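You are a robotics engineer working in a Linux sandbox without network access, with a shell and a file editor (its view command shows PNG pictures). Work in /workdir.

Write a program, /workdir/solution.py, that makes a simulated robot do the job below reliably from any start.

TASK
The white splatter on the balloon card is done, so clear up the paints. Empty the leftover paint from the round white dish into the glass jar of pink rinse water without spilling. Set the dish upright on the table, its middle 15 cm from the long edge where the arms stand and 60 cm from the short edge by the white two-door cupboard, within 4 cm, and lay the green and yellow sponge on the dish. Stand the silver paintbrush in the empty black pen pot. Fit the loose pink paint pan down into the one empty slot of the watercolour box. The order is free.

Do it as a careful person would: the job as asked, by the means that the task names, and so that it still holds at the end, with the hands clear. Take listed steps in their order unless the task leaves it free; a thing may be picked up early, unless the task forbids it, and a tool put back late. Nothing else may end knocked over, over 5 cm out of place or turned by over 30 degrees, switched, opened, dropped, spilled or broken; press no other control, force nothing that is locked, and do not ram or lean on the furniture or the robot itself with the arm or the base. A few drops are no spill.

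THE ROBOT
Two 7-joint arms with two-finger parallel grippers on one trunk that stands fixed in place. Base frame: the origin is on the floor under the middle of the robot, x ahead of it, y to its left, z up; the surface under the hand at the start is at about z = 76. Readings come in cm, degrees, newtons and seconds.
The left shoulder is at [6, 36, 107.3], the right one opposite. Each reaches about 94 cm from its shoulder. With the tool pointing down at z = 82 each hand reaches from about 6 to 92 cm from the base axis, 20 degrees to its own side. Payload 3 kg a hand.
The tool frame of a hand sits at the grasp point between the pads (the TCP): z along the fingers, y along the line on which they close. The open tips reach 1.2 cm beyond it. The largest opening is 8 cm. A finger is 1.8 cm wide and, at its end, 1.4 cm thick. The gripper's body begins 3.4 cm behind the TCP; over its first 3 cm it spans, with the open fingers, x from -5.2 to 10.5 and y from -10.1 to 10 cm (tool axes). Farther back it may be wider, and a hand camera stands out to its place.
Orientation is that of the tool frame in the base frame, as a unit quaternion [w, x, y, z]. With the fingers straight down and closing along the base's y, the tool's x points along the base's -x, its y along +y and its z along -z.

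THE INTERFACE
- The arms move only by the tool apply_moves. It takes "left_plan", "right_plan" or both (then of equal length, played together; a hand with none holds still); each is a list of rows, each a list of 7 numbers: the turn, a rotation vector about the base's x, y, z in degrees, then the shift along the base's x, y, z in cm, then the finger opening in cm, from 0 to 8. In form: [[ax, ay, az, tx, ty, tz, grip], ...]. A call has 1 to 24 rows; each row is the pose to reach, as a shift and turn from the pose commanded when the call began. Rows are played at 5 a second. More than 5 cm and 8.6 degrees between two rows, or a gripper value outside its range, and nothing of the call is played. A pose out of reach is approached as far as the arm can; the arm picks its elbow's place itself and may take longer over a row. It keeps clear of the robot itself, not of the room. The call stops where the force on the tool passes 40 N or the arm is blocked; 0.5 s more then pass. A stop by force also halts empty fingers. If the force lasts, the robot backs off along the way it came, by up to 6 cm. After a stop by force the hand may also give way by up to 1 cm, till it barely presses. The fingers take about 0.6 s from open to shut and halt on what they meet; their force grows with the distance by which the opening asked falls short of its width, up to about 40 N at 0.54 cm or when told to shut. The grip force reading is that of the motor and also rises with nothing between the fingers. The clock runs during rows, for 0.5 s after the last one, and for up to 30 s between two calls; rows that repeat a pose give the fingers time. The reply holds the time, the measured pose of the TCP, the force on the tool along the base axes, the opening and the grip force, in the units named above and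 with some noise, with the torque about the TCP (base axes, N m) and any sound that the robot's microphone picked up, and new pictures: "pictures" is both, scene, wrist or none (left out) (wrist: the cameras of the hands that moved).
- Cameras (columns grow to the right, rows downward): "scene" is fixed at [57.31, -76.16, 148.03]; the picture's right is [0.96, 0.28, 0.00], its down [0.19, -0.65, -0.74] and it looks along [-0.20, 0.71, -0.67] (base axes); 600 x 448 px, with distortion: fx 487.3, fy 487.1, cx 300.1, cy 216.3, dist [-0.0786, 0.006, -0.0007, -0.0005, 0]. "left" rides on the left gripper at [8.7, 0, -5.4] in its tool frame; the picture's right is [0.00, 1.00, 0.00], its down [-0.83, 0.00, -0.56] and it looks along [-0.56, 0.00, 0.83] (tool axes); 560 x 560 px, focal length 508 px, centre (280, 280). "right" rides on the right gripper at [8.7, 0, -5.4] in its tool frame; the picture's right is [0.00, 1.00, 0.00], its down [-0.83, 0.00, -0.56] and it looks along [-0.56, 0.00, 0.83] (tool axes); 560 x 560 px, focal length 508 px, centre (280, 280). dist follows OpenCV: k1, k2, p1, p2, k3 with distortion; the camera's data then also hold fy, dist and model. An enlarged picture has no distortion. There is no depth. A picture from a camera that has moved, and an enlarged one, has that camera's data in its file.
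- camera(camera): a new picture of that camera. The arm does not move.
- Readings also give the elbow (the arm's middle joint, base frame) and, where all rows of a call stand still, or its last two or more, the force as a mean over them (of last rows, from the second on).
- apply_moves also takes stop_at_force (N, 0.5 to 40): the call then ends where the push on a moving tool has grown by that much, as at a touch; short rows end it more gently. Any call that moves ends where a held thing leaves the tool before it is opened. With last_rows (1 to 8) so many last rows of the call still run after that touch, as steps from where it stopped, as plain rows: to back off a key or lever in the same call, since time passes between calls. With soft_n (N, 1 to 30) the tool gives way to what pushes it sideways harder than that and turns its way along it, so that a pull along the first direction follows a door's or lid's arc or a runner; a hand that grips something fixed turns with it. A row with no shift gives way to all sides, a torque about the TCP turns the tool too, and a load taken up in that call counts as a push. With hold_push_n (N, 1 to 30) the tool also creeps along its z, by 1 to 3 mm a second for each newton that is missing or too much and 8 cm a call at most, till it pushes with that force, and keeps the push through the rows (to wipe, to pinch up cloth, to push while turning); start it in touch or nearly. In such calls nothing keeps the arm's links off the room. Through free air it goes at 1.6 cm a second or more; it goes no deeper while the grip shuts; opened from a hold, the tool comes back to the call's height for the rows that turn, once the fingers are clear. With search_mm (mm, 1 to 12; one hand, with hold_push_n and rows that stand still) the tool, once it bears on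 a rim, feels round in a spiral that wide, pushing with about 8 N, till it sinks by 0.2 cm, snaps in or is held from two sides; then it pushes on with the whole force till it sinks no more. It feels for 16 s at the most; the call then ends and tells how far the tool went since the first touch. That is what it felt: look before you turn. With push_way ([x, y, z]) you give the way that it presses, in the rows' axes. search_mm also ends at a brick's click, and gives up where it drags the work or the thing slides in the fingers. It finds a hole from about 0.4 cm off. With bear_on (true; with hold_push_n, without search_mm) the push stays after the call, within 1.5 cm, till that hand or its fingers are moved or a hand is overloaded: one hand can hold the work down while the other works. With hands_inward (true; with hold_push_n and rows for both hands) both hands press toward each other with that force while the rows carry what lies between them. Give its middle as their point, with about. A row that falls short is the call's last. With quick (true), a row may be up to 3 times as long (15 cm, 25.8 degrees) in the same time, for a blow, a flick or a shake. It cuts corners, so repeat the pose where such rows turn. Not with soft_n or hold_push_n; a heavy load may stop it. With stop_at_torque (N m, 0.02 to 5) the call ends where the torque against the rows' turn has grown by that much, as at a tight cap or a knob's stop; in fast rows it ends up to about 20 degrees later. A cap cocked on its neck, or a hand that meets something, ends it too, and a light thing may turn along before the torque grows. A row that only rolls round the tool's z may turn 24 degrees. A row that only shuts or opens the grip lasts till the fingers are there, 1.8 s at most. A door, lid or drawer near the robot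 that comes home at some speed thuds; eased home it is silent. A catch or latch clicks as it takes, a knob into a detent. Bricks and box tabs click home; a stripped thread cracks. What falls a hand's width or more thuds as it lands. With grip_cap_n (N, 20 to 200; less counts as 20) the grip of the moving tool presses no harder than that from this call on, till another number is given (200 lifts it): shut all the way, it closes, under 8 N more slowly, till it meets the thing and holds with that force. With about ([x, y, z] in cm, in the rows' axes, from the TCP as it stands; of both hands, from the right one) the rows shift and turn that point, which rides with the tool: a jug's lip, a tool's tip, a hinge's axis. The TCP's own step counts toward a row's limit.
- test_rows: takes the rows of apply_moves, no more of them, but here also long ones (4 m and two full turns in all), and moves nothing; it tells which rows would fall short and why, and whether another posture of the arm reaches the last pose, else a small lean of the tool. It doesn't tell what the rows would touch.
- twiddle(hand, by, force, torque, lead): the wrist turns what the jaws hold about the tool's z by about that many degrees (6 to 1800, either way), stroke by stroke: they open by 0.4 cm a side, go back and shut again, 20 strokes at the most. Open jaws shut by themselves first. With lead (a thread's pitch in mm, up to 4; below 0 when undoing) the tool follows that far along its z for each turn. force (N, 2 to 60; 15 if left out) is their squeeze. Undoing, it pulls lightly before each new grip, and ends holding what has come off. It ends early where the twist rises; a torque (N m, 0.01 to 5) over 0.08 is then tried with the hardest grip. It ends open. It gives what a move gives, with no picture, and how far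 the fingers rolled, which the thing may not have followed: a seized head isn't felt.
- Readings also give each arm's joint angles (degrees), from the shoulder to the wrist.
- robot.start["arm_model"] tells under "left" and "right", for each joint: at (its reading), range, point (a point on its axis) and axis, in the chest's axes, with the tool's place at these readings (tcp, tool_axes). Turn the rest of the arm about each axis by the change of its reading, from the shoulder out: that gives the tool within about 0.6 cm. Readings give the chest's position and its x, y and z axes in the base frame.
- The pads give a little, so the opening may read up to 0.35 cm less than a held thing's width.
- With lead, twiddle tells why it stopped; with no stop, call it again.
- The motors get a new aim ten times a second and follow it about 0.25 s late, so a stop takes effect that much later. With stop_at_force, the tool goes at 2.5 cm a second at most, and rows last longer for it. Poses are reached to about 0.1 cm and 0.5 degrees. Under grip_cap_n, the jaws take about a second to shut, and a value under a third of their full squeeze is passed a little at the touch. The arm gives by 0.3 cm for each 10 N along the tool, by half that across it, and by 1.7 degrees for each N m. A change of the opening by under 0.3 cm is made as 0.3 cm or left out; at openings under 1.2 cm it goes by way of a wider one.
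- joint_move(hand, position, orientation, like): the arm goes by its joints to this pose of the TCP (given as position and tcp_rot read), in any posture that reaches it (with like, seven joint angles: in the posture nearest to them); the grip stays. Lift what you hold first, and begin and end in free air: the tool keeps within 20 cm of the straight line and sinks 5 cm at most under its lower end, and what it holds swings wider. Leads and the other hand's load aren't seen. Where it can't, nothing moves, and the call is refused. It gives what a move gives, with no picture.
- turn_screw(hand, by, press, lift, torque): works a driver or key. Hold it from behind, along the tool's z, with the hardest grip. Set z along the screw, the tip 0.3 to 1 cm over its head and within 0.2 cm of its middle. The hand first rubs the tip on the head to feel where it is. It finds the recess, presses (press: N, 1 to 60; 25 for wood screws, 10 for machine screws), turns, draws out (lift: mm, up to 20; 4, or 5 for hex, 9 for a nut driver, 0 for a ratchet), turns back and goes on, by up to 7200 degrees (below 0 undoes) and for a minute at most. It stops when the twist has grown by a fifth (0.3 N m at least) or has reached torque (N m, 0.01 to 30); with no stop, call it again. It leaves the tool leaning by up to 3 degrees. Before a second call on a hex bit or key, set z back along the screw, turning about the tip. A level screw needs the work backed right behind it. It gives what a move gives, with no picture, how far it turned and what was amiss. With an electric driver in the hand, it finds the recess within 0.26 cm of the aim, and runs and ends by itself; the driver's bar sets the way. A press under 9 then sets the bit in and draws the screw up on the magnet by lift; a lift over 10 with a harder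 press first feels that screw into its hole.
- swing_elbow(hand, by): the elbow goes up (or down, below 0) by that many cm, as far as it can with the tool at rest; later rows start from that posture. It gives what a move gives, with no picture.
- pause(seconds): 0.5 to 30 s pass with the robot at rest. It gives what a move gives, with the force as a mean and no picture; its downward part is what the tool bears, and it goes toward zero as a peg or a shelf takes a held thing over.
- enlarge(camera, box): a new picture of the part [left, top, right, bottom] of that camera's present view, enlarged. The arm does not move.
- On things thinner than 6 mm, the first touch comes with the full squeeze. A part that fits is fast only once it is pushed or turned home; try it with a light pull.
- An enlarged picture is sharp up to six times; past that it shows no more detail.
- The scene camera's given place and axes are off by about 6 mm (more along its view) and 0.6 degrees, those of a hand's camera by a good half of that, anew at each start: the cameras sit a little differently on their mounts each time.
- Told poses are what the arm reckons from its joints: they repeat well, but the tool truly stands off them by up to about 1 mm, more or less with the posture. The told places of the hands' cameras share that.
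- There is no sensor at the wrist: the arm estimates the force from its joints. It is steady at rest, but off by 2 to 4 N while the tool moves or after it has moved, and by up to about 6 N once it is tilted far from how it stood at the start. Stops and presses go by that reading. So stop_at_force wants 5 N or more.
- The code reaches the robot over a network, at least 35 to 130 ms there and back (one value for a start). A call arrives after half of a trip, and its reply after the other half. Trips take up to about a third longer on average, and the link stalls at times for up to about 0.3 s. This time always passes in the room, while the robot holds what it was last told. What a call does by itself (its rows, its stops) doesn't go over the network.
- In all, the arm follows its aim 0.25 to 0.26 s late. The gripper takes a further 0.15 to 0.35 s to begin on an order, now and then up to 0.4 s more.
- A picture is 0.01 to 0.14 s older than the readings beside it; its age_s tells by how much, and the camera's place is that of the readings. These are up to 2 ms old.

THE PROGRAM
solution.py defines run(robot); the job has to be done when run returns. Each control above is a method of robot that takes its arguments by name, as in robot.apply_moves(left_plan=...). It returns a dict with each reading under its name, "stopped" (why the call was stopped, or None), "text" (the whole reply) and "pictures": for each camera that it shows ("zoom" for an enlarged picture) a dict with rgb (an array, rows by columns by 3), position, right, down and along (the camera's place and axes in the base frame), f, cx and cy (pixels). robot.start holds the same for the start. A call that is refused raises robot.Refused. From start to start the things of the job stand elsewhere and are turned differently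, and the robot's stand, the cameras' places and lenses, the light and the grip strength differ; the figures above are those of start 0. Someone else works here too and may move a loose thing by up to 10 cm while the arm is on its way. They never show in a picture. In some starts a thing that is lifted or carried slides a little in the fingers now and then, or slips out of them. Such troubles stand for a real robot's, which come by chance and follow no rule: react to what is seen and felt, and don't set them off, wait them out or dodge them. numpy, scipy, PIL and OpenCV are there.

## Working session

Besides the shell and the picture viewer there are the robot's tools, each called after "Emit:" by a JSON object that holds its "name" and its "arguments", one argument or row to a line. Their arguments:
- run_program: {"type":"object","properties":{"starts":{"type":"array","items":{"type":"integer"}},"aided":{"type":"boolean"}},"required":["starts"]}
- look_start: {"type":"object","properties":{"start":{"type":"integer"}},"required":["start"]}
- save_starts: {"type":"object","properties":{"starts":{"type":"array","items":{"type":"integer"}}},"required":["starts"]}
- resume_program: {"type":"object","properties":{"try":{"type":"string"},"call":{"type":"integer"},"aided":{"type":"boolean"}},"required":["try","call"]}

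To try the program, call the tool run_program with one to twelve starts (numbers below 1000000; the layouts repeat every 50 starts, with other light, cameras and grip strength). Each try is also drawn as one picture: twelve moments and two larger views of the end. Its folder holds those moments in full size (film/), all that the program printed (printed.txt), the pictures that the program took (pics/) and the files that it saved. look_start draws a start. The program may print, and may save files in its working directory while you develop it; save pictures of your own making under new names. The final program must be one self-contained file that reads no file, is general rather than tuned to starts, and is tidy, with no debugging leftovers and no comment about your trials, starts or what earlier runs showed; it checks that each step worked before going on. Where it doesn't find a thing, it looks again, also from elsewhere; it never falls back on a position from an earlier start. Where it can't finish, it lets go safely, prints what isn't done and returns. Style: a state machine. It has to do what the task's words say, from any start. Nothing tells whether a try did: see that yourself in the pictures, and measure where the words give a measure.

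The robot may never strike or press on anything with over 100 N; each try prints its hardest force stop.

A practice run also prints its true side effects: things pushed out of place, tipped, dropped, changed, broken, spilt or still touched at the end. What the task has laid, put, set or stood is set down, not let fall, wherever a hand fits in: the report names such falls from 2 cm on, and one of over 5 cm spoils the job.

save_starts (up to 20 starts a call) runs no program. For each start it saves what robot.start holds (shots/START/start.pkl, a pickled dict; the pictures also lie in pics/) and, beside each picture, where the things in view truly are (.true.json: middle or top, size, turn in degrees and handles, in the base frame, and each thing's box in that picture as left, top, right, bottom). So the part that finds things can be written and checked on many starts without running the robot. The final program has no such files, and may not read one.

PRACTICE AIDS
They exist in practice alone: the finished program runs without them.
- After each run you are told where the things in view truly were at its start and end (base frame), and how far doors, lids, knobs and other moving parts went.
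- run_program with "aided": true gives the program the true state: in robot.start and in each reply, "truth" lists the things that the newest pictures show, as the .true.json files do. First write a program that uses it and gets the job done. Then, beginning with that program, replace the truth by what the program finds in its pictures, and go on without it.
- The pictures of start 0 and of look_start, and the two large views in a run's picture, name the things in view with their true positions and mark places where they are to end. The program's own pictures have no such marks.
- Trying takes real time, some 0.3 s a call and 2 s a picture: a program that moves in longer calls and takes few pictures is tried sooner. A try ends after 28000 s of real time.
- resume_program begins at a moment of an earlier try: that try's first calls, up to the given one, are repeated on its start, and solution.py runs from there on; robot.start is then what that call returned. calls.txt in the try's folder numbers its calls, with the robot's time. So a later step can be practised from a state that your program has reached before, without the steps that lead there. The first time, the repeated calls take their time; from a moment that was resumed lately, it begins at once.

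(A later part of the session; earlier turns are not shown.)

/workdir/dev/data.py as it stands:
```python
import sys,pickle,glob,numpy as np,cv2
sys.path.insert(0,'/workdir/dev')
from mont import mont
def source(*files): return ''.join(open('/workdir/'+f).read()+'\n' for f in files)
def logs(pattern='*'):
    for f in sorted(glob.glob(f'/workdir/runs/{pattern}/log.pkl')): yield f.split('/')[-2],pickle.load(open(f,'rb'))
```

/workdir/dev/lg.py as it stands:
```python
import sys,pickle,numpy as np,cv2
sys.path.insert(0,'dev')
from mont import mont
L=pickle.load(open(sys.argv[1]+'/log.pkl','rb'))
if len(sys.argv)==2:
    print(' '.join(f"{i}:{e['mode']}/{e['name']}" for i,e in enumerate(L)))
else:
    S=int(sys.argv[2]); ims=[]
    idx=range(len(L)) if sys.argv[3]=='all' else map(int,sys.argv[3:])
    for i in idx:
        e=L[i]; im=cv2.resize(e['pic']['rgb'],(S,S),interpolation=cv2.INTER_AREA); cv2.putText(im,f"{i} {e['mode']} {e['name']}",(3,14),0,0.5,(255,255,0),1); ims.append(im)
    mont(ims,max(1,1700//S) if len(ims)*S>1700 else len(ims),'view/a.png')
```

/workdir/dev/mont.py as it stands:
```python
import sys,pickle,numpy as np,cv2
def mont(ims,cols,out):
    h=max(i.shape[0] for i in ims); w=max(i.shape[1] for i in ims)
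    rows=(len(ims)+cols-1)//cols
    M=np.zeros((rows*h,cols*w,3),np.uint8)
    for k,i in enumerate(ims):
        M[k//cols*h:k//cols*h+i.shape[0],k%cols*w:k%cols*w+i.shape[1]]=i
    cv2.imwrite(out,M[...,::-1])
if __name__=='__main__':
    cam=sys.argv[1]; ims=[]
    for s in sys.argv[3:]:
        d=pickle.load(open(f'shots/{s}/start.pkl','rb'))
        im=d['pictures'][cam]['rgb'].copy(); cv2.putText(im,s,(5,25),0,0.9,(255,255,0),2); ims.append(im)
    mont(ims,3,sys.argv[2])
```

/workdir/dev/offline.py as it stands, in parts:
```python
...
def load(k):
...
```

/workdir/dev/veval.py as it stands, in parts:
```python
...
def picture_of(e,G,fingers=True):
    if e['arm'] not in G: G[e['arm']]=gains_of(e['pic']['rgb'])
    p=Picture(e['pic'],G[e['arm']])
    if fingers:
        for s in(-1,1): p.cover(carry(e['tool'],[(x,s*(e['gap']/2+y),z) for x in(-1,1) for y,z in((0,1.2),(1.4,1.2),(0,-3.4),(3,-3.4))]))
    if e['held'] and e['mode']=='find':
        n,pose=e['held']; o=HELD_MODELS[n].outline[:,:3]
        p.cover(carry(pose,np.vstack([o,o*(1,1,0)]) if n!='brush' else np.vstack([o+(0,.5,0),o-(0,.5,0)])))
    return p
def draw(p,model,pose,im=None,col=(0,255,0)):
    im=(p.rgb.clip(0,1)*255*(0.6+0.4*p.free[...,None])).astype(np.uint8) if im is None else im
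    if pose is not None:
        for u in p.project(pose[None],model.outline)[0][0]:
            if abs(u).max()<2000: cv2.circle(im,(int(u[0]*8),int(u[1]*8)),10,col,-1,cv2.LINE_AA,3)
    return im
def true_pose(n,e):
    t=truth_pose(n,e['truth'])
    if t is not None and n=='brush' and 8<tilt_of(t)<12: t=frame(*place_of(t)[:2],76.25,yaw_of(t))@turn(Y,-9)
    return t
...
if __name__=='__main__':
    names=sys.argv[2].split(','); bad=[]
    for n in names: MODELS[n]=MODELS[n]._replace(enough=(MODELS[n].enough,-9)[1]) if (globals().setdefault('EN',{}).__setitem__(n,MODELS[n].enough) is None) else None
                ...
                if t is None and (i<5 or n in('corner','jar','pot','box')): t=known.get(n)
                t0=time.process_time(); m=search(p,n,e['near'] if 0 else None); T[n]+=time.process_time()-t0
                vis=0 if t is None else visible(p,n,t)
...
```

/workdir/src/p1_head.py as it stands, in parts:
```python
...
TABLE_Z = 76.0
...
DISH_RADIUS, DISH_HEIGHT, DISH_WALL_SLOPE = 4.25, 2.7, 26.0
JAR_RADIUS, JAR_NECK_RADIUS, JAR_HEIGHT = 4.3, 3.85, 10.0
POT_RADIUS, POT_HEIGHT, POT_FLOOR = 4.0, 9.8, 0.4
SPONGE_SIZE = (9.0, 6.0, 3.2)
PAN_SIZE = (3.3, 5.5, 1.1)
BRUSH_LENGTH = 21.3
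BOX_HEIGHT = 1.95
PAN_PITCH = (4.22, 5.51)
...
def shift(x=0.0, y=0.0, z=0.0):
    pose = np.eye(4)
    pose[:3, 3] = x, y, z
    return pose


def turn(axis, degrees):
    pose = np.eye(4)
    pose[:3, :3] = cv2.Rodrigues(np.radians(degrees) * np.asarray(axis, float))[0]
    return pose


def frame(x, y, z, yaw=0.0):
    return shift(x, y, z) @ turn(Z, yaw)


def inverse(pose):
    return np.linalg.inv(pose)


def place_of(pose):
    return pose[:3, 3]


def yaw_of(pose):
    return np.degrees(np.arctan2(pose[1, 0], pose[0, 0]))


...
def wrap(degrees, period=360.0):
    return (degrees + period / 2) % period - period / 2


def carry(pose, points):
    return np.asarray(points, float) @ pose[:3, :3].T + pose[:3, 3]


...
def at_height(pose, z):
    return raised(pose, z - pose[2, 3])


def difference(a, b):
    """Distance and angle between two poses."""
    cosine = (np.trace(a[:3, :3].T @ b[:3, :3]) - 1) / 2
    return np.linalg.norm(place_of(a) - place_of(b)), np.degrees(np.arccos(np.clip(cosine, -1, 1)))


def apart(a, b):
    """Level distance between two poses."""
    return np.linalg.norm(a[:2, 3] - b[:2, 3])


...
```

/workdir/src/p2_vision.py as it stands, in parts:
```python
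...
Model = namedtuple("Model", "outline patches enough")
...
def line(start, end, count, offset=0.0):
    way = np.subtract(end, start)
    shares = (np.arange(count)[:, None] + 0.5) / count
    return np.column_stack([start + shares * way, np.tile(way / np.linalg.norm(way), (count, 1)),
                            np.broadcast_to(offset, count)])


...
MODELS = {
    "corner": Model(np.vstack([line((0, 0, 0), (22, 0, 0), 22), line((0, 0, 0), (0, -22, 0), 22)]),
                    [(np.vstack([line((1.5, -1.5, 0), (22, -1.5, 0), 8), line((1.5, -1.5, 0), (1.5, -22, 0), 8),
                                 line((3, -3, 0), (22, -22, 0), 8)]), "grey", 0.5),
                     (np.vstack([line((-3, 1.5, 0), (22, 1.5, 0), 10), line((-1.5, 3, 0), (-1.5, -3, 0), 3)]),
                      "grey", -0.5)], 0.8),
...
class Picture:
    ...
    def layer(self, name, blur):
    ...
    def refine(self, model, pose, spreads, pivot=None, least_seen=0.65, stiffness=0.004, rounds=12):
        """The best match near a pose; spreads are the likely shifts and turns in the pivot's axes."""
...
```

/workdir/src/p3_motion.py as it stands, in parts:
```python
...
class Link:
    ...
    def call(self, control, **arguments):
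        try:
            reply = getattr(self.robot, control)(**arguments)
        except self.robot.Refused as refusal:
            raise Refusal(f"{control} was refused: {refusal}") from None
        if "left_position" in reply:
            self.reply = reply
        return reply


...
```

```bash
cd /workdir; export OMP_NUM_THREADS=1 OPENBLAS_NUM_THREADS=1; ls runs; python3 dev/lg.py runs/015_start5; python3 dev/lg.py runs/015_start5 240 all
```

```text
002_start1
004_start0
005_start12
006_start12
007_start12
008_start12
009_start12
010_start3
011_start12
012_start0
013_start0
013_start1
013_start2
013_start4
014_start1
015_start10
015_start11
015_start3
015_start5
015_start6
015_start7
015_start8
015_start9
016_start3
017_start9
0:scan/None 1:scan/None 2:scan/None 3:scan/None 4:scan/None 5:find/pan 6:find/pan 7:held/pan 8:find/box 9:panslot/pan 10:panslot/pan 11:seated/pan 12:find/dish 13:find/dish 14:held/dish 15:find/jar 16:held/dish 17:find/jar 18:find/jar 19:find/jar 20:find/jar 21:find/jar 22:find/jar 23:held/dish 24:held/dish 25:release/dish 26:find/dish 27:find/sponge 28:find/sponge 29:held/sponge 30:find/dish 31:held/sponge 32:release/sponge 33:laid/sponge 34:find/brush 35:find/brush 36:held/brush 37:find/pot 38:held/brush 39:release/brush 40:stood/brush
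```

View /workdir/view/a.png

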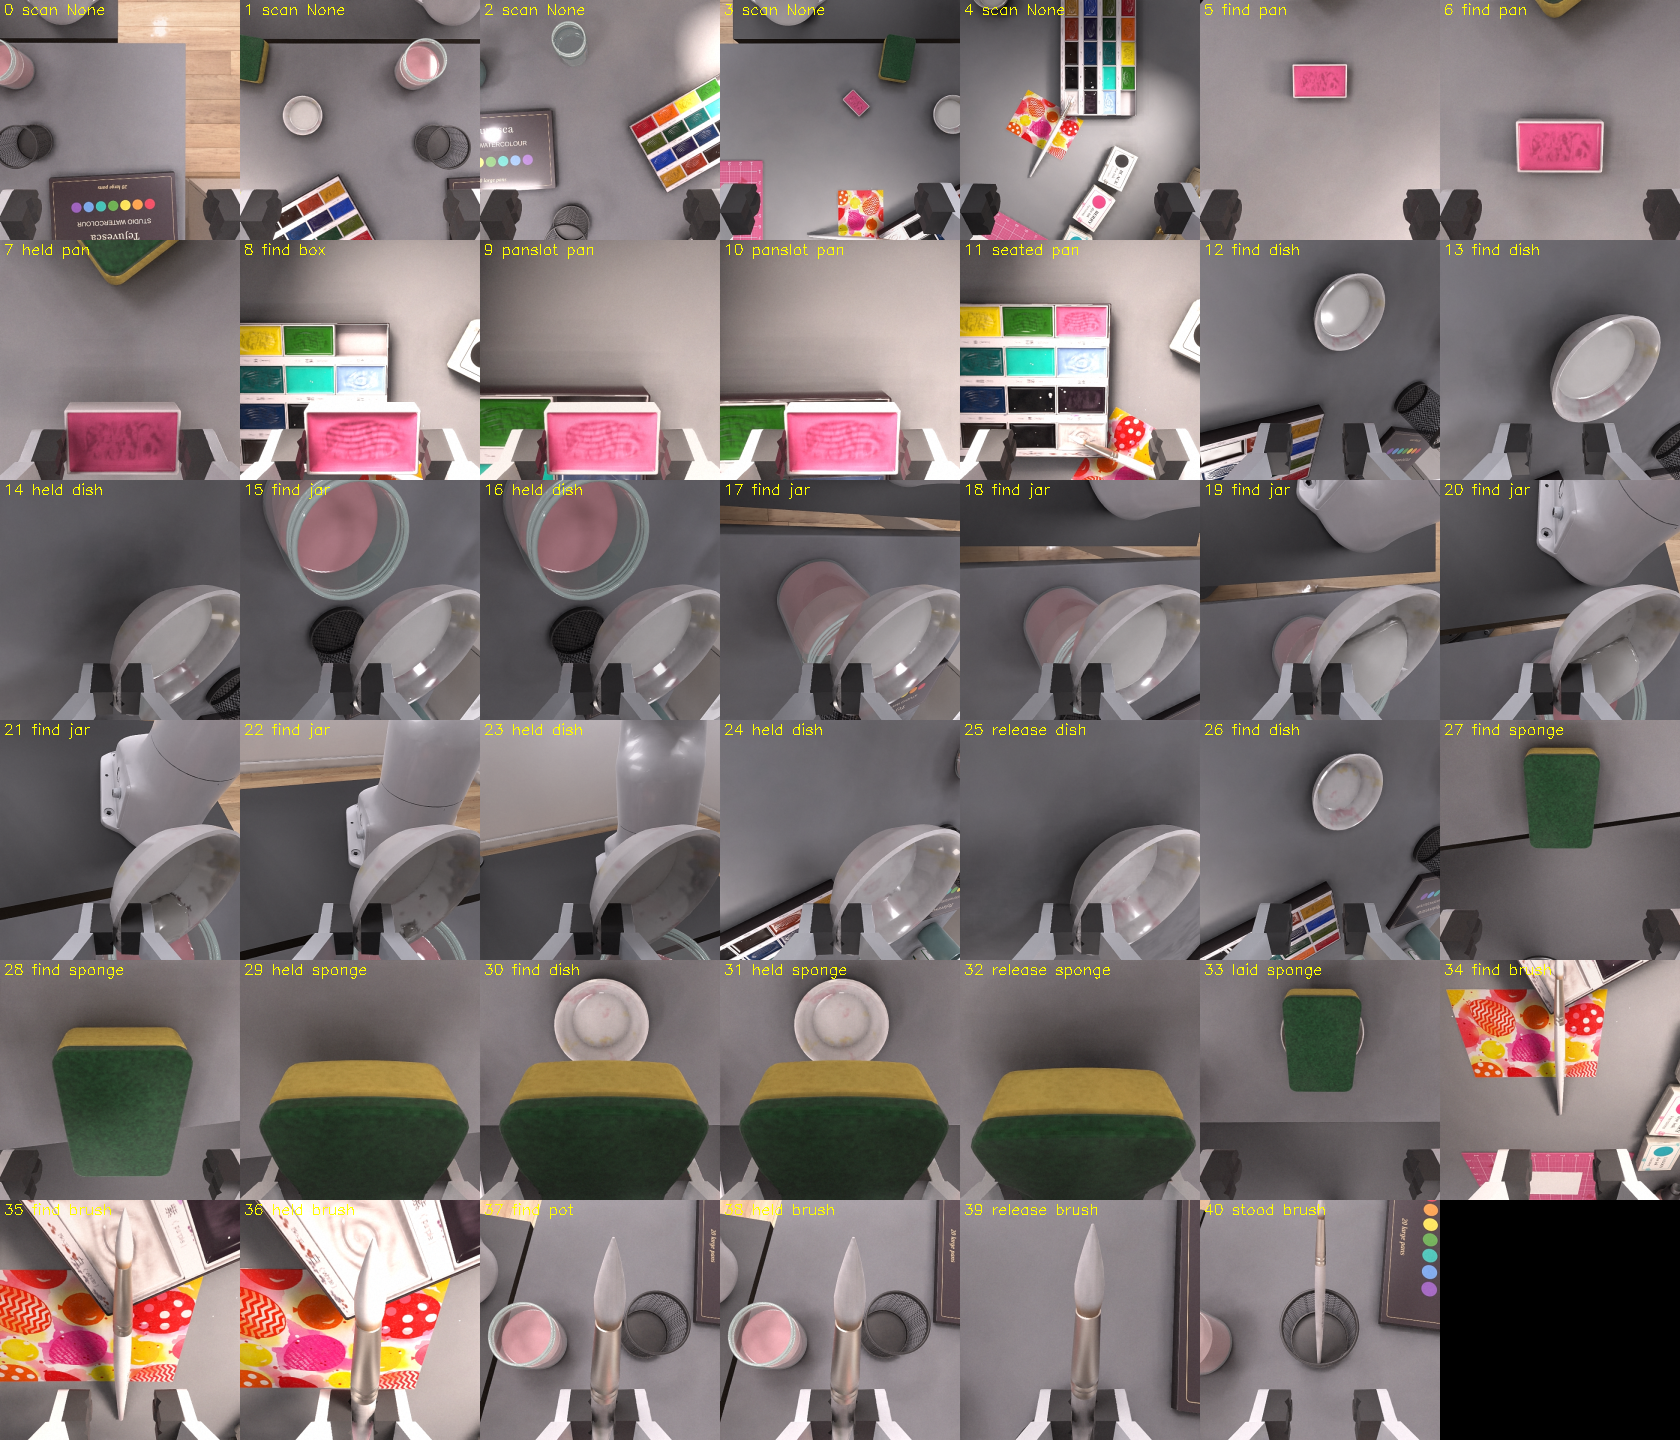

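```bash
cd /workdir; export OMP_NUM_THREADS=1 OPENBLAS_NUM_THREADS=1; cat > dev/t1.py <<'E'
import sys; sys.argv=['x']; 
exec(open('/workdir/dev/veval.py').read().split("if __name__")[0])
def rounded(half,z,r,count=10):
    return np.vstack([line((-half[0]+r,s*half[1],z),(half[0]-r,s*half[1],z),count+6) for s in(-1,1)]+[line((s*half[0],-half[1]+r,z),(s*half[0],half[1]-r,z),count) for s in(-1,1)])
res={}
for r,L in logs('015*'):
    G={}
    for i,e in enumerate(L):
        if e['mode']=='scan': picture_of(e,G)
        if e['mode']=='find' and e['name']=='sponge':
            p=picture_of(e,G); t=true_pose('sponge',e); best=[]
            for hx in (4.3,4.4,4.5,4.6):
                for hy in (2.8,2.9,3.0,3.1):
                    o=rounded((hx,hy),3.2,.8); 
                    m=Model(o,[(rounded((hx-.1,hy-.1),3.2,.8),'green',.5),(rounded((hx+.1,hy+.1),3.2,.8),'green',-.5)],0)
                    f=p.refine(m,t,(.3,.3,0,0,0,2),rounds=8); best.append((round(f.score,2),hx,hy,(place_of(f.pose)-place_of(t)).round(2)))
            print(r,i,max(best,key=lambda b:b[0]))
E
python3 dev/t1.py; python3 - <<'E'
import pickle
L=pickle.load(open('/workdir/runs/015_start5/log.pkl','rb'))
for t in L[3]['truth']+L[4]['truth']:
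    if any(k in t['name'] for k in('sponge','brush','pan','slot','card')): print(t)
E
```

```text
015_start10 27 (1.04, 4.6, 3.1, array([0.02, 0.02, 0.  ]))
015_start10 28 (1.1, 4.5, 3.1, array([-0.12,  0.2 ,  0.  ]))
015_start11 34 (0.57, 4.3, 2.8, array([0.5, 0. , 0. ]))
015_start11 35 (0.64, 4.4, 2.9, array([-0.51,  0.32,  0.  ]))
015_start3 44 (0.64, 4.6, 3.1, array([-0.15, -0.28,  0.  ]))
015_start3 45 (0.68, 4.6, 3.1, array([ 0.02, -0.37,  0.  ]))
015_start5 27 (0.67, 4.6, 3.1, array([-0.12, -0.08,  0.  ]))
015_start5 28 (0.85, 4.4, 3.1, array([ 0.3 , -0.21,  0.  ]))
015_start6 27 (0.76, 4.6, 3.1, array([0.19, 0.24, 0.  ]))
015_start6 28 (0.9, 4.6, 3.1, array([0.44, 0.28, 0.  ]))
015_start7 27 (1.07, 4.6, 3.1, array([0.35, 0.05, 0.  ]))
015_start7 28 (1.1, 4.6, 3.0, array([0.28, 0.39, 0.  ]))
015_start8 27 (0.99, 4.6, 3.1, array([-0.16, -0.04,  0.  ]))
015_start8 28 (1.06, 4.6, 3.1, array([-0.17,  0.1 ,  0.  ]))
015_start9 47 (0.6, 4.6, 3.1, array([ 0.16, -0.44,  0.  ]))
015_start9 48 (0.65, 4.3, 3.0, array([-0.42,  0.07,  0.  ]))
{'name': 'rose paint pan', 'centre': [32.0, -19.9, 76.6], 'size': [5.5, 3.3, 1.1], 'yaw': 44.0, 'tilt': 0, 'foot_top_z': [76.0, 77.1]}
{'name': 'slot of the rose pan in the watercolour box', 'top': [73.6, -5.0, 76.8], 'size': [5.5, 3.3], 'yaw': -60.0}
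{'name': 'round paintbrush', 'centre': [62.6, -20.2, 77.7], 'size': [21.3, 1.1, 1.1], 'yaw': 90.0, 'tilt': 10, 'foot_top_z': [75.6, 79.8]}
{'name': 'sponge', 'centre': [22.2, -10.8, 77.6], 'corners': [[27.1, -8.6, 76.3], [18.3, -7.1, 76.3], [17.3, -13.0, 77.7], [26.1, -14.5, 78.9]], 'top_z': 79.2}
{'name': 'rose paint pan', 'centre': [32.0, -19.9, 76.6], 'size': [5.5, 3.3, 1.1], 'yaw': 44.0, 'tilt': 0, 'foot_top_z': [76.0, 77.1]}
{'name': 'slot of the rose pan in the watercolour box', 'top': [73.6, -5.0, 76.8], 'size': [5.5, 3.3], 'yaw': -60.0}
{'name': 'round paintbrush', 'centre': [62.6, -20.2, 77.7], 'size': [21.3, 1.1, 1.1], 'yaw': 90.0, 'tilt': 10, 'foot_top_z': [75.6, 79.8]}
{'name': 'sponge', 'centre': [22.2, -10.8, 77.6], 'corners': [[27.1, -8.6, 76.3], [18.3, -7.1, 76.3], [17.3, -13.0, 77.7], [26.1, -14.5, 78.9]], 'top_z': 79.2}
{'name': 'white paint pan', 'centre': [62.6, -11.3, 77.4], 'size': [5.5, 3.3, 1.1], 'yaw': -60.0, 'tilt': 0, 'foot_top_z': [76.8, 78.0]}
{'name': 'purple paint pan', 'centre': [66.2, -9.2, 77.4], 'size': [5.5, 3.3, 1.1], 'yaw': -60.0, 'tilt': 0, 'foot_top_z': [76.8, 78.0]}
{'name': 'sky blue paint pan', 'centre': [69.9, -7.1, 77.4], 'size': [5.5, 3.3, 1.1], 'yaw': -60.0, 'tilt': 0, 'foot_top_z': [76.8, 78.0]}
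{'name': 'balloon card', 'centre': [59.6, -18.8, 76.0], 'size': [10.5, 14.8, 0.1], 'yaw': -90.0, 'tilt': 0, 'foot_top_z': [76.0, 76.1]}
{'name': 'black paint pan', 'centre': [59.8, -6.5, 77.4], 'size': [5.5, 3.3, 1.1], 'yaw': -60.0, 'tilt': 0, 'foot_top_z': [76.8, 77.9]}
{'name': 'indigo paint pan', 'centre': [63.5, -4.4, 77.4], 'size': [5.5, 3.3, 1.1], 'yaw': -60.0, 'tilt': 0, 'foot_top_z': [76.8, 77.9]}
```

```bash
cd /workdir; export OMP_NUM_THREADS=1 OPENBLAS_NUM_THREADS=1; cat > dev/t1.py <<'E'
import sys; sys.argv=['x']; 
exec(open('/workdir/dev/veval.py').read().split("if __name__")[0])
ims=[]
for r,i in (('015_start11',34),('015_start11',35),('015_start9',47),('015_start3',45)):
    L=pickle.load(open(f'runs/{r}/log.pkl','rb')); G={}
    for e in L[:5]: picture_of(e,G)
    e=L[i]; p=picture_of(e,G); t=true_pose('sponge',e)
    ims.append(cv2.resize(draw(p,MODELS['sponge'],t),(400,400),interpolation=cv2.INTER_AREA))
    ims.append(cv2.resize(np.dstack([(p.layer('green',0)*255).astype(np.uint8),(np.linalg.norm(p.layer('edges',1),axis=2)*255).astype(np.uint8),(p.layer('yellow',0)*255).astype(np.uint8)]),(400,400)))
mont(ims,4,'view/a.png')
E
python3 dev/t1.py
```

```text
(no output)
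```

View /workdir/view/a.png

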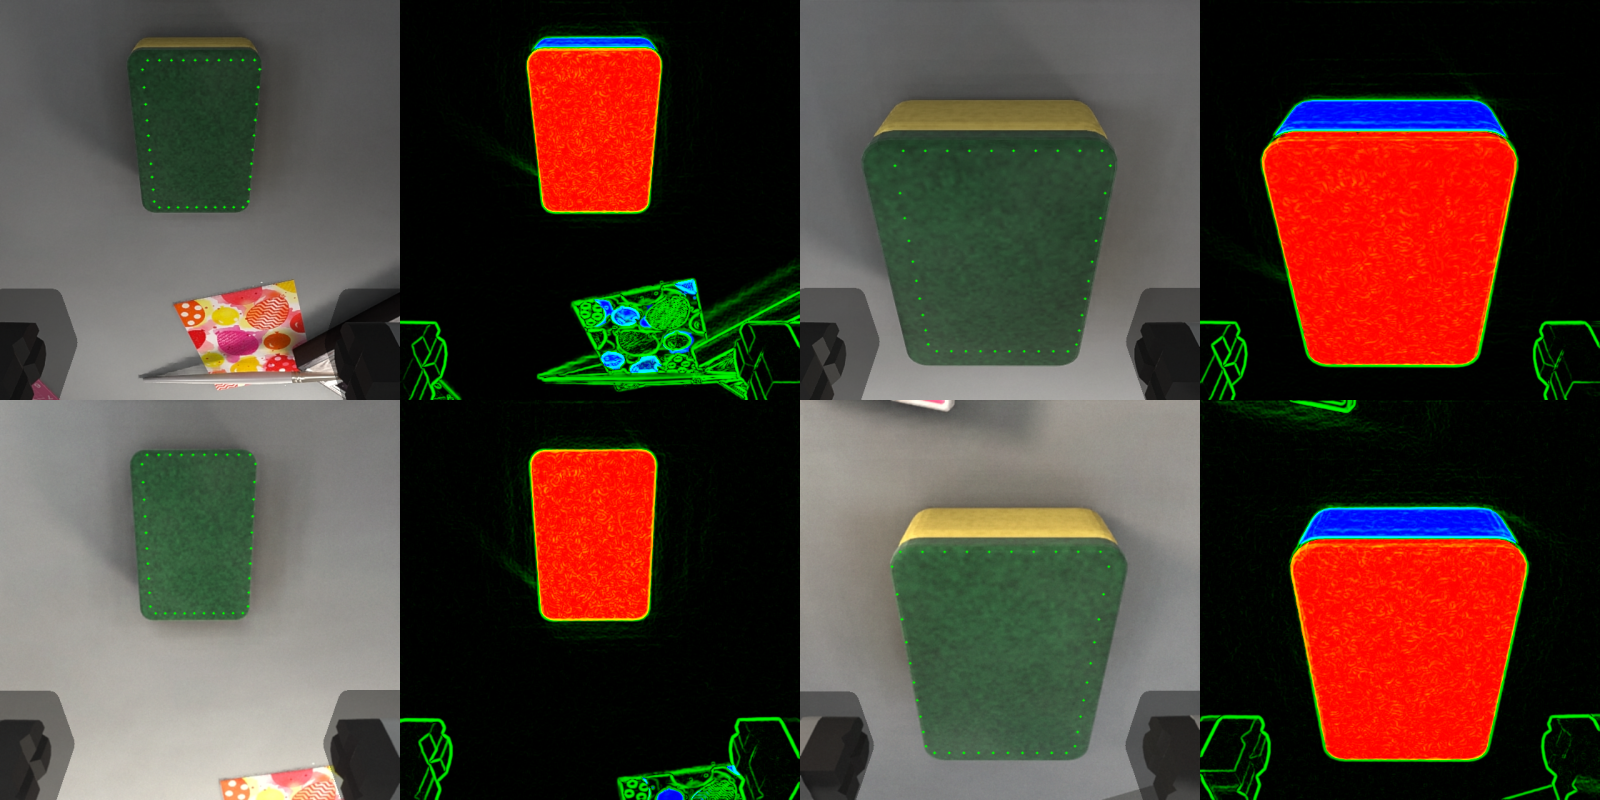

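```bash
cd /workdir; python3 - <<'E'
import json,glob,numpy as np,os
for d in sorted(glob.glob('shots/*'),key=lambda s:int(s.split('/')[1])):
    out={}
    for f in glob.glob(d+'/**/*.true.json',recursive=True):
        T=json.load(open(f)); T=T if isinstance(T,list) else T.get('things',T)
        for t in T:
            n=t['name']
            if n=='sponge' and 'corners' in t:
                k=np.array(t['corners']); out['sp']=(round(float(np.linalg.norm((k[1]-k[0])[:2])),1),round(float(np.linalg.norm((k[2]-k[1])[:2])),1),t['top_z'],t['centre'][2])
            for key in('mixing dish','rinsing jar','pen pot','round paintbrush','rose paint pan'):
                if n.startswith(key) and 'size' in t: out[key[:3]]=t['size']
    print(d.split('/')[1],out.get('sp'),*[out.get(k) for k in('mix','rin','pen','rou','ros')])
E
```

```text
0 (6.0, 9.0, 79.2, 77.6) [8.6, 8.4, 2.7] [8.6, 8.6, 10.0] [8.0, 8.0, 9.8] [21.3, 1.1, 1.1] [5.5, 3.3, 1.1]
1 (6.0, 8.9, 79.2, 77.6) [8.6, 8.4, 2.7] [8.6, 8.6, 10.0] [8.0, 8.0, 9.8] [21.3, 1.1, 1.1] [5.5, 3.3, 1.1]
2 (9.0, 6.0, 79.2, 77.6) [8.6, 8.4, 2.7] [8.6, 8.6, 10.0] [5.5, 5.5] [21.3, 1.1, 1.1] [5.5, 3.3, 1.1]
3 (8.9, 6.0, 79.2, 77.6) [8.6, 8.4, 2.7] [8.6, 8.6, 10.0] [8.0, 8.0, 9.8] [21.3, 1.1, 1.1] [5.5, 3.3, 1.1]
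4 (9.0, 6.0, 79.2, 77.6) [8.6, 8.4, 2.7] [8.6, 8.6, 10.0] [5.5, 5.5] [21.3, 1.1, 1.1] [5.5, 3.3, 1.1]
5 (8.9, 6.0, 79.2, 77.6) [8.6, 8.4, 2.7] [8.6, 8.6, 10.0] [8.0, 8.0, 9.8] [21.3, 1.1, 1.1] [5.5, 3.3, 1.1]
6 (6.0, 8.9, 79.2, 77.6) [8.6, 8.4, 2.7] [8.6, 8.6, 10.0] [5.5, 5.5] [21.3, 1.1, 1.1] [5.5, 3.3, 1.1]
7 (9.0, 6.0, 79.2, 77.6) [8.6, 8.4, 2.7] [8.6, 8.6, 10.0] [8.0, 8.0, 9.8] [21.3, 1.1, 1.1] [5.5, 3.3, 1.1]
8 (9.0, 5.9, 79.2, 77.6) [8.6, 8.4, 2.7] [8.6, 8.6, 10.0] [8.0, 8.0, 9.8] [21.3, 1.1, 1.1] [5.5, 3.3, 1.1]
9 (8.9, 6.0, 79.2, 77.6) [8.6, 8.4, 2.7] [8.6, 8.6, 10.0] None [21.3, 1.1, 1.1] [5.5, 3.3, 1.1]
10 (8.9, 6.1, 79.2, 77.6) [8.6, 8.4, 2.7] [8.6, 8.6, 10.0] [8.0, 8.0, 9.8] [21.3, 1.1, 1.1] [5.5, 3.3, 1.1]
11 (9.0, 5.9, 79.2, 77.6) [8.6, 8.4, 2.7] [8.6, 8.6, 10.0] None [21.3, 1.1, 1.1] [5.5, 3.3, 1.1]
12 (6.1, 9.0, 79.2, 77.6) [8.6, 8.4, 2.7] [8.6, 8.6, 10.0] [8.0, 8.0, 9.8] [21.3, 1.1, 1.1] [5.5, 3.3, 1.1]
13 (5.9, 8.9, 79.2, 77.6) [8.6, 8.4, 2.7] [8.6, 8.6, 10.0] None [21.3, 1.1, 1.1] [5.5, 3.3, 1.1]
14 (6.0, 8.9, 79.2, 77.6) [8.6, 8.4, 2.7] [8.6, 8.6, 10.0] [8.0, 8.0, 9.8] [21.3, 1.1, 1.1] [5.5, 3.3, 1.1]
15 (8.9, 6.0, 79.2, 77.6) [8.6, 8.4, 2.7] [8.6, 8.6, 10.0] [8.0, 8.0, 9.8] [21.3, 1.1, 1.1] [5.5, 3.3, 1.1]
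16 (8.9, 6.0, 79.2, 77.6) [8.6, 8.4, 2.7] [8.6, 8.6, 10.0] [5.5, 5.5] [21.3, 1.1, 1.1] [5.5, 3.3, 1.1]
17 (6.0, 9.0, 79.2, 77.6) [8.6, 8.4, 2.7] [8.6, 8.6, 10.0] [5.5, 5.5] [21.3, 1.1, 1.1] [5.5, 3.3, 1.1]
18 (9.0, 6.0, 79.2, 77.6) [8.6, 8.4, 2.7] [8.6, 8.6, 10.0] [5.5, 5.5] [21.3, 1.1, 1.1] [5.5, 3.3, 1.1]
19 (6.0, 9.1, 79.2, 77.6) [8.6, 8.4, 2.7] [8.6, 8.6, 10.0] [5.5, 5.5] [21.3, 1.1, 1.1] [5.5, 3.3, 1.1]
20 (6.0, 9.0, 79.2, 77.6) [8.6, 8.4, 2.7] [8.6, 8.6, 10.0] [5.5, 5.5] [21.3, 1.1, 1.1] [5.5, 3.3, 1.1]
21 (9.0, 6.0, 79.2, 77.6) [8.6, 8.4, 2.7] [8.6, 8.6, 10.0] [8.0, 8.0, 9.8] [21.3, 1.1, 1.1] [5.5, 3.3, 1.1]
22 (8.9, 6.0, 79.2, 77.6) [8.6, 8.4, 2.7] [8.6, 8.6, 10.0] [8.0, 8.0, 9.8] [21.3, 1.1, 1.1] [5.5, 3.3, 1.1]
23 (8.9, 6.0, 79.2, 77.6) [8.6, 8.4, 2.7] [8.6, 8.6, 10.0] [8.0, 8.0, 9.8] [21.3, 1.1, 1.1] [5.5, 3.3, 1.1]
24 (6.0, 9.0, 79.2, 77.6) [8.6, 8.4, 2.7] [8.6, 8.6, 10.0] [8.0, 8.0, 9.8] [21.3, 1.1, 1.1] [5.5, 3.3, 1.1]
25 (6.0, 9.0, 79.2, 77.6) [8.6, 8.4, 2.7] [8.6, 8.6, 10.0] [8.0, 8.0, 9.8] [21.3, 1.1, 1.1] [5.5, 3.3, 1.1]
26 (9.0, 6.1, 79.2, 77.6) [8.6, 8.4, 2.7] [8.6, 8.6, 10.0] [8.0, 8.0, 9.8] [21.3, 1.1, 1.1] [5.5, 3.3, 1.1]
27 (9.0, 6.0, 79.2, 77.6) [8.6, 8.4, 2.7] [8.6, 8.6, 10.0] [8.0, 8.0, 9.8] [21.3, 1.1, 1.1] [5.5, 3.3, 1.1]
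28 (6.0, 9.0, 79.2, 77.6) [8.6, 8.4, 2.7] [8.6, 8.6, 10.0] [8.0, 8.0, 9.8] [21.3, 1.1, 1.1] [5.5, 3.3, 1.1]
29 (8.9, 5.9, 79.2, 77.6) [8.6, 8.4, 2.7] [8.6, 8.6, 10.0] [8.0, 8.0, 9.8] [21.3, 1.1, 1.1] [5.5, 3.3, 1.1]
```

```bash
cd /workdir; cp src/p2_vision.py dev/p2_old.py; cat > src/p2_vision.py <<'E'
# ======================================================================== vision

# What a thing looks like, in its own frame. The outline has a row (point, tangent, offset to the right)
# for each spot on an edge; a patch is (such rows, picture layer, weight). A match needs `enough` score.
Model = namedtuple("Model", "outline patches enough")
Match = namedtuple("Match", "score pose")

# Colour layers: middle hue, half width, least and most saturation.
TINTS = {"pink": (332, 20, 0.24, 1), "rinse": (355, 24, 0.08, 0.42), "red": (8, 26, 0.35, 1),
         "yellow": (48, 17, 0.35, 1), "green": (120, 32, 0.17, 1), "mint": (172, 20, 0.3, 1),
         "blue": (225, 24, 0.3, 1), "grey": (0, 999, -1, 0.15)}
# The pans of the box by their layers, row by row from the empty slot.
PALETTE = (("", "green", "yellow", "red", "red"), ("", "mint", "mint", "dark", ""),
           ("", "dark", "blue", "dark", "blue"), ("", "dark", "dark", "red", "yellow"))
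BRUSH_PROFILE = ((0, 3, 6, 9, 11, 13, 15, 16, 19.3, 20, 21.3), (.2, .32, .43, .52, .55, .53, .47, .46, .28, .32, .04))
PAINT_HALF = (1.52, 2.59)


def circle(radius, z, count=40):
    angle = np.linspace(0, 2 * np.pi, count, endpoint=False)
    cosine, sine, zero = np.cos(angle), np.sin(angle), np.zeros(count)
    return np.column_stack([radius * cosine, radius * sine, zero + z, -sine, cosine, zero, zero])


def line(start, end, count):
    way = np.subtract(end, start)
    shares = (np.arange(count)[:, None] + 0.5) / count
    return np.column_stack([start + shares * way, np.tile(way / np.linalg.norm(way), (count, 1)), np.zeros(count)])


def rectangle(half, z, grow=0.0, count=10, middle=(0, 0)):
    corners = [(middle[0] + i * (half[0] + grow), middle[1] + k * (half[1] + grow), z)
               for i, k in ((1, 1), (-1, 1), (-1, -1), (1, -1), (1, 1))]
    return np.vstack([line(start, end, count) for start, end in zip(corners, corners[1:])])


def flanks(start, end, count, share=1.0):
    """Both sides of a stretch of the brush, at a share of its radius."""
    rows = np.vstack([line((start, 0, 0), (end, 0, 0), count), line((end, 0, 0), (start, 0, 0), count)])
    rows[:, 6] = share * np.interp(rows[:, 0], *BRUSH_PROFILE)
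    return rows


def slab_model(half, z, layer, enough):
    """A flat top of one colour."""
    inside = np.vstack([rectangle(half, z, -0.35, 6), rectangle(np.multiply(half, 0.4), z, 0, 2)])
    outline = rectangle(half, z)
    return Model(outline, [(inside, layer, 0.5), (rectangle(half, z, 0.45, 6), layer, -0.7), (outline, "rise", -0.3)], enough)


def rims_model(middles, z, enough):
    """Pans by the step from their paint to their white rim."""
    rims = np.vstack([rectangle(PAINT_HALF, z, 0, 16, middle) for middle in middles])
    return Model(rims[::8], [(rims, "rise", -2.0)], enough)


def box_model():
    cells = {(-row * PAN_PITCH[0], column * PAN_PITCH[1]): layer
             for row, layers in enumerate(PALETTE) for column, layer in enumerate(layers)}
    patches = [(np.vstack([rectangle(PAINT_HALF, 0, -0.7, 1, middle) for middle in cells if cells[middle] == layer]),
                layer, 0.06 * count) for layer, count in Counter(cells.values()).items() if layer]
    return Model(np.vstack([rectangle(PAINT_HALF, 0, 0.1, 2, middle) for middle in cells]), patches, 1.25)


def corner_model():
    def edges(inward, count):
        return [line((inward, -inward, 0), (12, -inward, 0), count), line((inward, -12, 0), (inward, -inward, 0), count)]
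    inside = np.vstack([*edges(1.5, 6), line((3, -3, 0), (12, -12, 0), 6)])
    return Model(np.vstack(edges(0, 20)), [(inside, "grey", 0.5), (edges(-1.5, 10)[0], "grey", -0.5)], 1.0)


MODELS = {
    "corner": corner_model(),
    "box": box_model(),
    "jar": Model(np.vstack([circle(JAR_NECK_RADIUS, JAR_HEIGHT, 50), circle(JAR_RADIUS - 0.1, 0.4, 20)]),
                 [(np.vstack([circle(3.3, 1, 14), circle(3.3, 3.5, 14), circle(1.5, 2, 6)]), "rinse", 0.6),
                  (circle(5.6, 2, 20), "rinse", -0.5)], 0.72),
    "pot": Model(np.vstack([circle(POT_RADIUS - 0.1, POT_HEIGHT - 0.1, 50), circle(POT_RADIUS - 0.1, 0.3, 25)]),
                 [(circle(POT_RADIUS - 0.15, POT_HEIGHT - 0.1, 24), "light", -0.25), (circle(2.6, 0.4, 12), "light", -0.2),
                  (circle(5.2, POT_HEIGHT, 16), "light", 0.3), (circle(3, 4, 16), "grey", 0.2)], 0.85),
    "dish": Model(circle(DISH_RADIUS, DISH_HEIGHT, 60),
                  [(circle(DISH_RADIUS, DISH_HEIGHT, 60), "rise", 0.6), (circle(3.3, DISH_HEIGHT, 16), "light", 0.1),
                   (circle(1.6, DISH_HEIGHT, 8), "light", 0.1), (circle(5.2, DISH_HEIGHT, 16), "light", -0.2),
                   (circle(2.8, DISH_HEIGHT, 16), "grey", 0.2)], 1.1),
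    "sponge": slab_model(np.divide(SPONGE_SIZE[:2], 2), SPONGE_SIZE[2], "green", 0.9),
    "pan": slab_model(PAINT_HALF, PAN_SIZE[2], "pink", 0.9),
    "brush": Model(flanks(0, BRUSH_LENGTH, 42),
                   [(flanks(0, 15, 30), "rise", 0.6), (flanks(0, 2.5, 6), "rise", 0.2), (flanks(-2.8, -0.3, 6), "rise", -0.2),
                    (flanks(0, 15, 14, 0.4), "grey", 0.2), (flanks(-1, 4, 6, 5), "grey", 0.3)], 1.2),
}
HELD_MODELS = {
    "pan": rims_model([(0, 0)], PAN_SIZE[2], 1.0),
    "dish": Model(circle(DISH_RADIUS, DISH_HEIGHT, 90), [(circle(DISH_RADIUS, DISH_HEIGHT, 90), "rise", 0.6)], 0.4),
    "sponge": Model(np.vstack([line((-SPONGE_SIZE[0] / 2, -2, z), (-SPONGE_SIZE[0] / 2, 2, z), 12) for z in (0, 2.5)]),
                    [(rectangle((3.5, 1.5), SPONGE_SIZE[2]), "green", 1.0)], 0.8),
    "brush": Model(flanks(13, BRUSH_LENGTH, 40), [(flanks(13, BRUSH_LENGTH, 40), "rise", 0.3)], 0.4),
}
BESIDE_SLOT = rims_model([(-row * PAN_PITCH[0], column * PAN_PITCH[1])
                          for row, column in ((0, 1), (0, 2), (1, 1), (1, 2), (2, 0), (2, 1))], 0, 1.0)
# How each thing is searched for: its colour, the point that has this colour, and the yaws to try.
SEARCHES = {"corner": (None, (0, 0, 0), (0,)),
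            "box": ("mint", (-PAN_PITCH[0], PAN_PITCH[1], 0), range(0, 360, 6)),
            "pan": ("pink", (0, 0, PAN_SIZE[2]), range(0, 180, 12)),
            "sponge": ("green", (0, 0, SPONGE_SIZE[2]), range(0, 180, 10)),
            "dish": (None, (0, 0, DISH_HEIGHT), (0,)), "jar": (None, (0, 0, 4), (0,)), "pot": (None, (0, 0, 5), (0,))}


class Picture:
    """A picture in neutral colours, with its camera, and with the parts that are covered."""

    def __init__(self, shot, gains):
        self.rgb = (shot["rgb"] * gains / 255).astype(np.float32)
        self.camera = shift(*shot["position"])
        self.camera[:3, :3] = np.column_stack([shot["right"], shot["down"], shot["along"]])
        self.focal, self.centre = shot["f"], np.array([shot["cx"], shot["cy"]])
        self.free = np.ones(self.rgb.shape[:2], np.float32)
        self.layers = {}

    def pixels(self, points):
        local = carry(inverse(self.camera), points)
        return local[:, :2] / np.maximum(local[:, 2:], 1) * self.focal + self.centre

    def silhouette(self, points):
        return cv2.fillConvexPoly(np.zeros_like(self.free), cv2.convexHull(self.pixels(points).astype(np.int32)), 1)

    def cover(self, points):
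        self.free *= 1 - self.silhouette(points)

    def cast(self, pixels, z):
        """Where the rays through these pixels meet the level z."""
        rays = np.column_stack([(pixels - self.centre) / self.focal, np.ones(len(pixels))]) @ self.camera[:3, :3].T
        return place_of(self.camera) + rays * (z - self.camera[2, 3]) / np.minimum(rays[:, 2:], -0.05)

    def project(self, poses, rows):
        """Pixels and edge directions of a model's rows, for a stack of poses."""
        local = (inverse(self.camera) @ poses).astype(np.float32)
        points = rows[:, :3].astype(np.float32) @ local[:, :3, :3].transpose(0, 2, 1) + local[:, None, :3, 3]
        tangents = rows[:, 3:6].astype(np.float32) @ local[:, :3, :3].transpose(0, 2, 1)
        depth = np.maximum(points[..., 2:], 0.5)
        flat = points[..., :2] / depth
        ways = tangents[..., :2] - flat * tangents[..., 2:]
        ways /= np.linalg.norm(ways, axis=-1, keepdims=True) + 1e-6
        flat += ways[..., ::-1] * (-1, 1) * rows[:, 6:] / depth
        return (flat * self.focal + self.centre).astype(np.float32), ways

    def layer(self, name, blur):
        if (name, blur) not in self.layers:
            if name in ("edges", "rise"):
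                image = self.slopes(name, blur)
            else:
                image = cv2.GaussianBlur(self.layer(name, 0), (0, 0), blur / 2) if blur else self.colour(name)
            self.layers[name, blur] = image.astype(np.float32)
        return self.layers[name, blur]

    def colour(self, name):
        smooth = cv2.GaussianBlur(self.rgb, (0, 0), 1)
        if name in ("light", "dark"):
            light = np.tanh(2 * np.log((smooth.mean(2) + 0.01) / np.median(smooth)))
            return light if name == "light" else np.clip(-2 * light, 0, 1)
        hue, saturation, _ = cv2.split(cv2.cvtColor(smooth, cv2.COLOR_RGB2HSV))
        middle, width, least, most = TINTS[name]
        inside = np.minimum((width - np.abs(wrap(hue - middle))) / 8,
                            np.minimum(saturation - least, most - saturation) / 0.06)
        return np.clip(inside + 0.5, 0, 1)

    def slopes(self, name, blur):
        """Edges as the cosine and sine of twice their angle; the rise as the way that has white on its left."""
        scale = max(0.8, blur / 2.5)
        smooth = cv2.GaussianBlur(np.sqrt(self.rgb if name == "edges" else self.rgb.min(2)), (0, 0), scale)
        across, down = (cv2.Sobel(smooth, cv2.CV_32F, i, 1 - i) * scale / 8 for i in (1, 0))
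        if name == "edges":
            xx, yy, xy = (across * across).mean(2), (down * down).mean(2), (across * down).mean(2)
            field = np.dstack([yy - xx, -2 * xy]) / (xx + yy + 0.012 ** 2)[..., None]
        else:
            field = np.dstack([-down, across]) / np.sqrt(across ** 2 + down ** 2 + 0.02 ** 2)[..., None]
        return cv2.GaussianBlur(field, (0, 0), 0.6 * blur)

    def scores(self, model, poses, blur, least_seen):
        """How well the model fits at each pose; what is out of sight beyond 1 - least_seen counts against it."""
        total = 0
        for rows, name, weight in [(model.outline, "edges", 1.0), *model.patches]:
            pixels, ways = self.project(poses, rows)
            values, seen = (cv2.remap(image, pixels, None, cv2.INTER_LINEAR) for image in (self.layer(name, blur), self.free))
            if name == "edges":
                ways = np.dstack([ways[..., 0] ** 2 - ways[..., 1] ** 2, 2 * ways[..., 0] * ways[..., 1]])
            if values.ndim == 3:
                values = (values * ways).sum(2)
            total += weight * (values * seen).sum(1) / np.maximum(seen.sum(1), least_seen * len(rows))
        return total

    def blur_for(self, length, pose):
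        """The blur, a power of two in pixels, that spans about this length at a pose."""
        pixels = length * self.focal / np.linalg.norm(place_of(pose) - place_of(self.camera))
        return int(2 ** np.clip(np.round(np.log2(pixels)), 0, 4))

    def refine(self, model, pose, spreads, pivot, least_seen, stiffness=0.005, rounds=15):
        """The best match near a pose; spreads are the likely shifts and turns in the pivot's axes."""
        random = np.random.default_rng(0)
        mean, spread = np.zeros(6), np.eye(6)
        first_blur = self.blur_for(0.5 * max(spreads[:3]), pivot)

        def stepped(steps):
            moves = np.tile(np.eye(4), (len(steps), 1, 1))
            moves[:, :3, :3] = Rotation.from_rotvec(steps[:, 3:] * spreads[3:], degrees=True).as_matrix()
            moves[:, :3, 3] = steps[:, :3] * spreads[:3]
            return pivot @ moves @ inverse(pivot) @ pose

        for done in range(rounds):
            blur = max(1, first_blur >> (4 * done // rounds))
            steps = mean + random.normal(size=(250, 6)) @ np.linalg.cholesky(spread).T
            scores = self.scores(model, stepped(steps), blur, least_seen)
            best = steps[np.argsort(stiffness * ((steps * np.sign(spreads)) ** 2).sum(1) - scores)[:20]]
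            spread = 0.25 * spread + 0.75 * (best - mean).T @ (best - mean) / len(best) + 1e-6 * np.eye(6)
            mean = best.mean(0)
        found = stepped(mean[None])
        return Match(float(self.scores(model, found, self.blur_for(0.07, pivot), least_seen)[0]), found[0])

    def best_of(self, model, poses, count, least_seen):
        """The best few of many rough poses, none close to another."""
        chosen = []
        if len(poses):
            blur = self.blur_for(0.35, shift(*self.cast(self.centre[None], TABLE_Z)[0]))
            scores = np.concatenate([self.scores(model, poses[first:first + 4000], blur, least_seen)
                                     for first in range(0, len(poses), 4000)])
            for pose in poses[np.argsort(-scores)[:300]]:
                if len(chosen) < count and all(apart(pose, other) > 1.5 or difference(pose, other)[1] > 25 for other in chosen):
                    chosen.append(pose)
        return chosen

    def spots(self, z, step, layer=None):
        """A grid of points on the level z, on what has this colour."""
        pixels = max(3, int(step * self.focal / (self.camera[2, 3] - z)))
        wanted = self.free if layer is None else self.free * self.layer(layer, 4)
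        rows, columns = np.nonzero(wanted[::pixels, ::pixels] > 0.5)
        points = self.cast(np.column_stack([columns, rows]) * pixels, z)
        return points[np.linalg.norm(points - place_of(self.camera), axis=1) < 90]


def brush_guesses(picture):
    """Poses of a brush, flat or propped up, along the long straight edges of the picture."""
    grey = (np.sqrt(picture.rgb.min(2)).clip(0, 1) * 255).astype(np.uint8)
    segments = cv2.createLineSegmentDetector().detect(grey)[0]
    poses = []
    for segment, (pitch, z) in product([] if segments is None else segments.reshape(-1, 2, 2), ((1.5, 0.5), (9, 1.2))):
        a, b = picture.cast(segment, TABLE_Z + z)
        if 2.5 < np.linalg.norm(b - a) < BRUSH_LENGTH:
            for start, end in ((a, b), (b, a)):
                yaw = np.degrees(np.arctan2(*(end - start)[1::-1]))
                poses += [frame(*start[:2], TABLE_Z + 0.25, yaw + swerve) @ shift(-back, side) @ turn(Y, -pitch)
                          for back in (0, 2, 4.5, 8, 12) for side, swerve in ((0.25, 2), (-0.25, -2), (0.45, 0), (-0.45, 0))]
    return np.array(poses).reshape(-1, 4, 4)


def rough_guesses(picture, name):
    if name == "brush":
        return brush_guesses(picture)
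    layer, anchor, yaws = SEARCHES[name]
    points = picture.spots(resting_height(name) + anchor[2], 0.9 if layer else 0.6, layer)
    poses = np.tile(np.array([turn(Z, yaw) @ shift(*np.negative(anchor)) for yaw in yaws]), (len(points), 1, 1))
    poses[:, :3, 3] += np.repeat(points, len(yaws), axis=0)
    return poses


def resting_height(name):
    return TABLE_Z + {"box": BOX_HEIGHT, "brush": 0.25}.get(name, 0.0)


def search(picture, name, least_seen, near=None):
    """The best match of a thing on the table, anywhere or within reach of its last place."""
    model, guesses = MODELS[name], rough_guesses(picture, name)
    if near is not None:
        guesses = guesses[np.linalg.norm(guesses[:, :2, 3] - near[:2, 3], axis=1) < 12]
    guesses = picture.best_of(model, guesses, 6 if name == "brush" else 3, least_seen)
    turning = {"corner": 1.5, "box": 2.5, "pan": 5, "sponge": 5, "brush": 1.5}.get(name, 0)
    spreads = (0.6, 0.35, 0, 0, 1.5, turning) if name == "brush" else (0.45, 0.45, 0.2, 0, 0, turning)
    matches = [picture.refine(model, guess, spreads, frame(*place_of(guess), yaw_of(guess)), least_seen)
               for guess in guesses + [near] * (near is not None)]
    best = max(matches, key=lambda match: match.score, default=Match(0.0, np.eye(4)))
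    return best._replace(pose=at_height(best.pose, resting_height(name)))
E
python3 - <<'E'
import re
p='/workdir/src/p1_head.py'; s=open(p).read(); s=s.replace('SPONGE_SIZE = (9.0, 6.0, 3.2)','SPONGE_SIZE = (9.5, 6.5, 3.2)'); open(p,'w').write(s)
p='/workdir/dev/veval.py'; s=open(p).read()
s=s.replace("[(x,s*(e['gap']/2+y),z) for x in(-1,1) for y,z in((0,1.2),(1.4,1.2),(0,-3.4),(3,-3.4))]","[(x,s*(e['gap']/2+y),z) for x in(-1.1,1.1) for y,z in((-.15,1.4),(1.5,1.4),(-.15,-1.6),(1.9,-1.6),(1,-3.4),(3.6,-3.4))]")
s=s.replace("n,pose=e['held']; o=HELD_MODELS[n].outline[:,:3]","n,pose=e['held']; o=MODELS[n].outline[:,:3]*1.08")
s=s.replace("np.vstack([o+(0,.5,0),o-(0,.5,0)])","np.vstack([o+(0,.6,0),o-(0,.6,0)])")
s=s.replace("m=search(p,n,e['near'] if 0 else None)","m=search(p,n,.9 if e['mode']=='scan' else LS,e['near'])")
s=s.replace("names=sys.argv[2].split(','); bad=[]","names=sys.argv[2].split(','); bad=[]; LS=.6")
open(p,'w').write(s)
E
export OMP_NUM_THREADS=1 OPENBLAS_NUM_THREADS=1; (python3 dev/veval.py '01[35]*' corner,box,jar,pot a > /tmp/a.txt 2>&1 &  python3 dev/veval.py '01[35]*' dish,sponge,pan,brush b > /tmp/b.txt 2>&1; wait); cat /tmp/a.txt /tmp/b.txt
```

```text
Traceback (most recent call last):
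  File "/workdir/dev/veval.py", line 46, in <module>
    vis=0 if t is None else visible(p,n,t)
                            ~~~~~~~^^^^^^^
  File "/workdir/dev/veval.py", line 27, in visible
    return float(p.sample(p.free,p.project(t[None],MODELS[n].outline)[0]).mean())
                 ^^^^^^^^
AttributeError: 'Picture' object has no attribute 'sample'
Traceback (most recent call last):
  File "/workdir/dev/veval.py", line 46, in <module>
    vis=0 if t is None else visible(p,n,t)
                            ~~~~~~~^^^^^^^
  File "/workdir/dev/veval.py", line 27, in visible
    return float(p.sample(p.free,p.project(t[None],MODELS[n].outline)[0]).mean())
                 ^^^^^^^^
AttributeError: 'Picture' object has no attribute 'sample'
```

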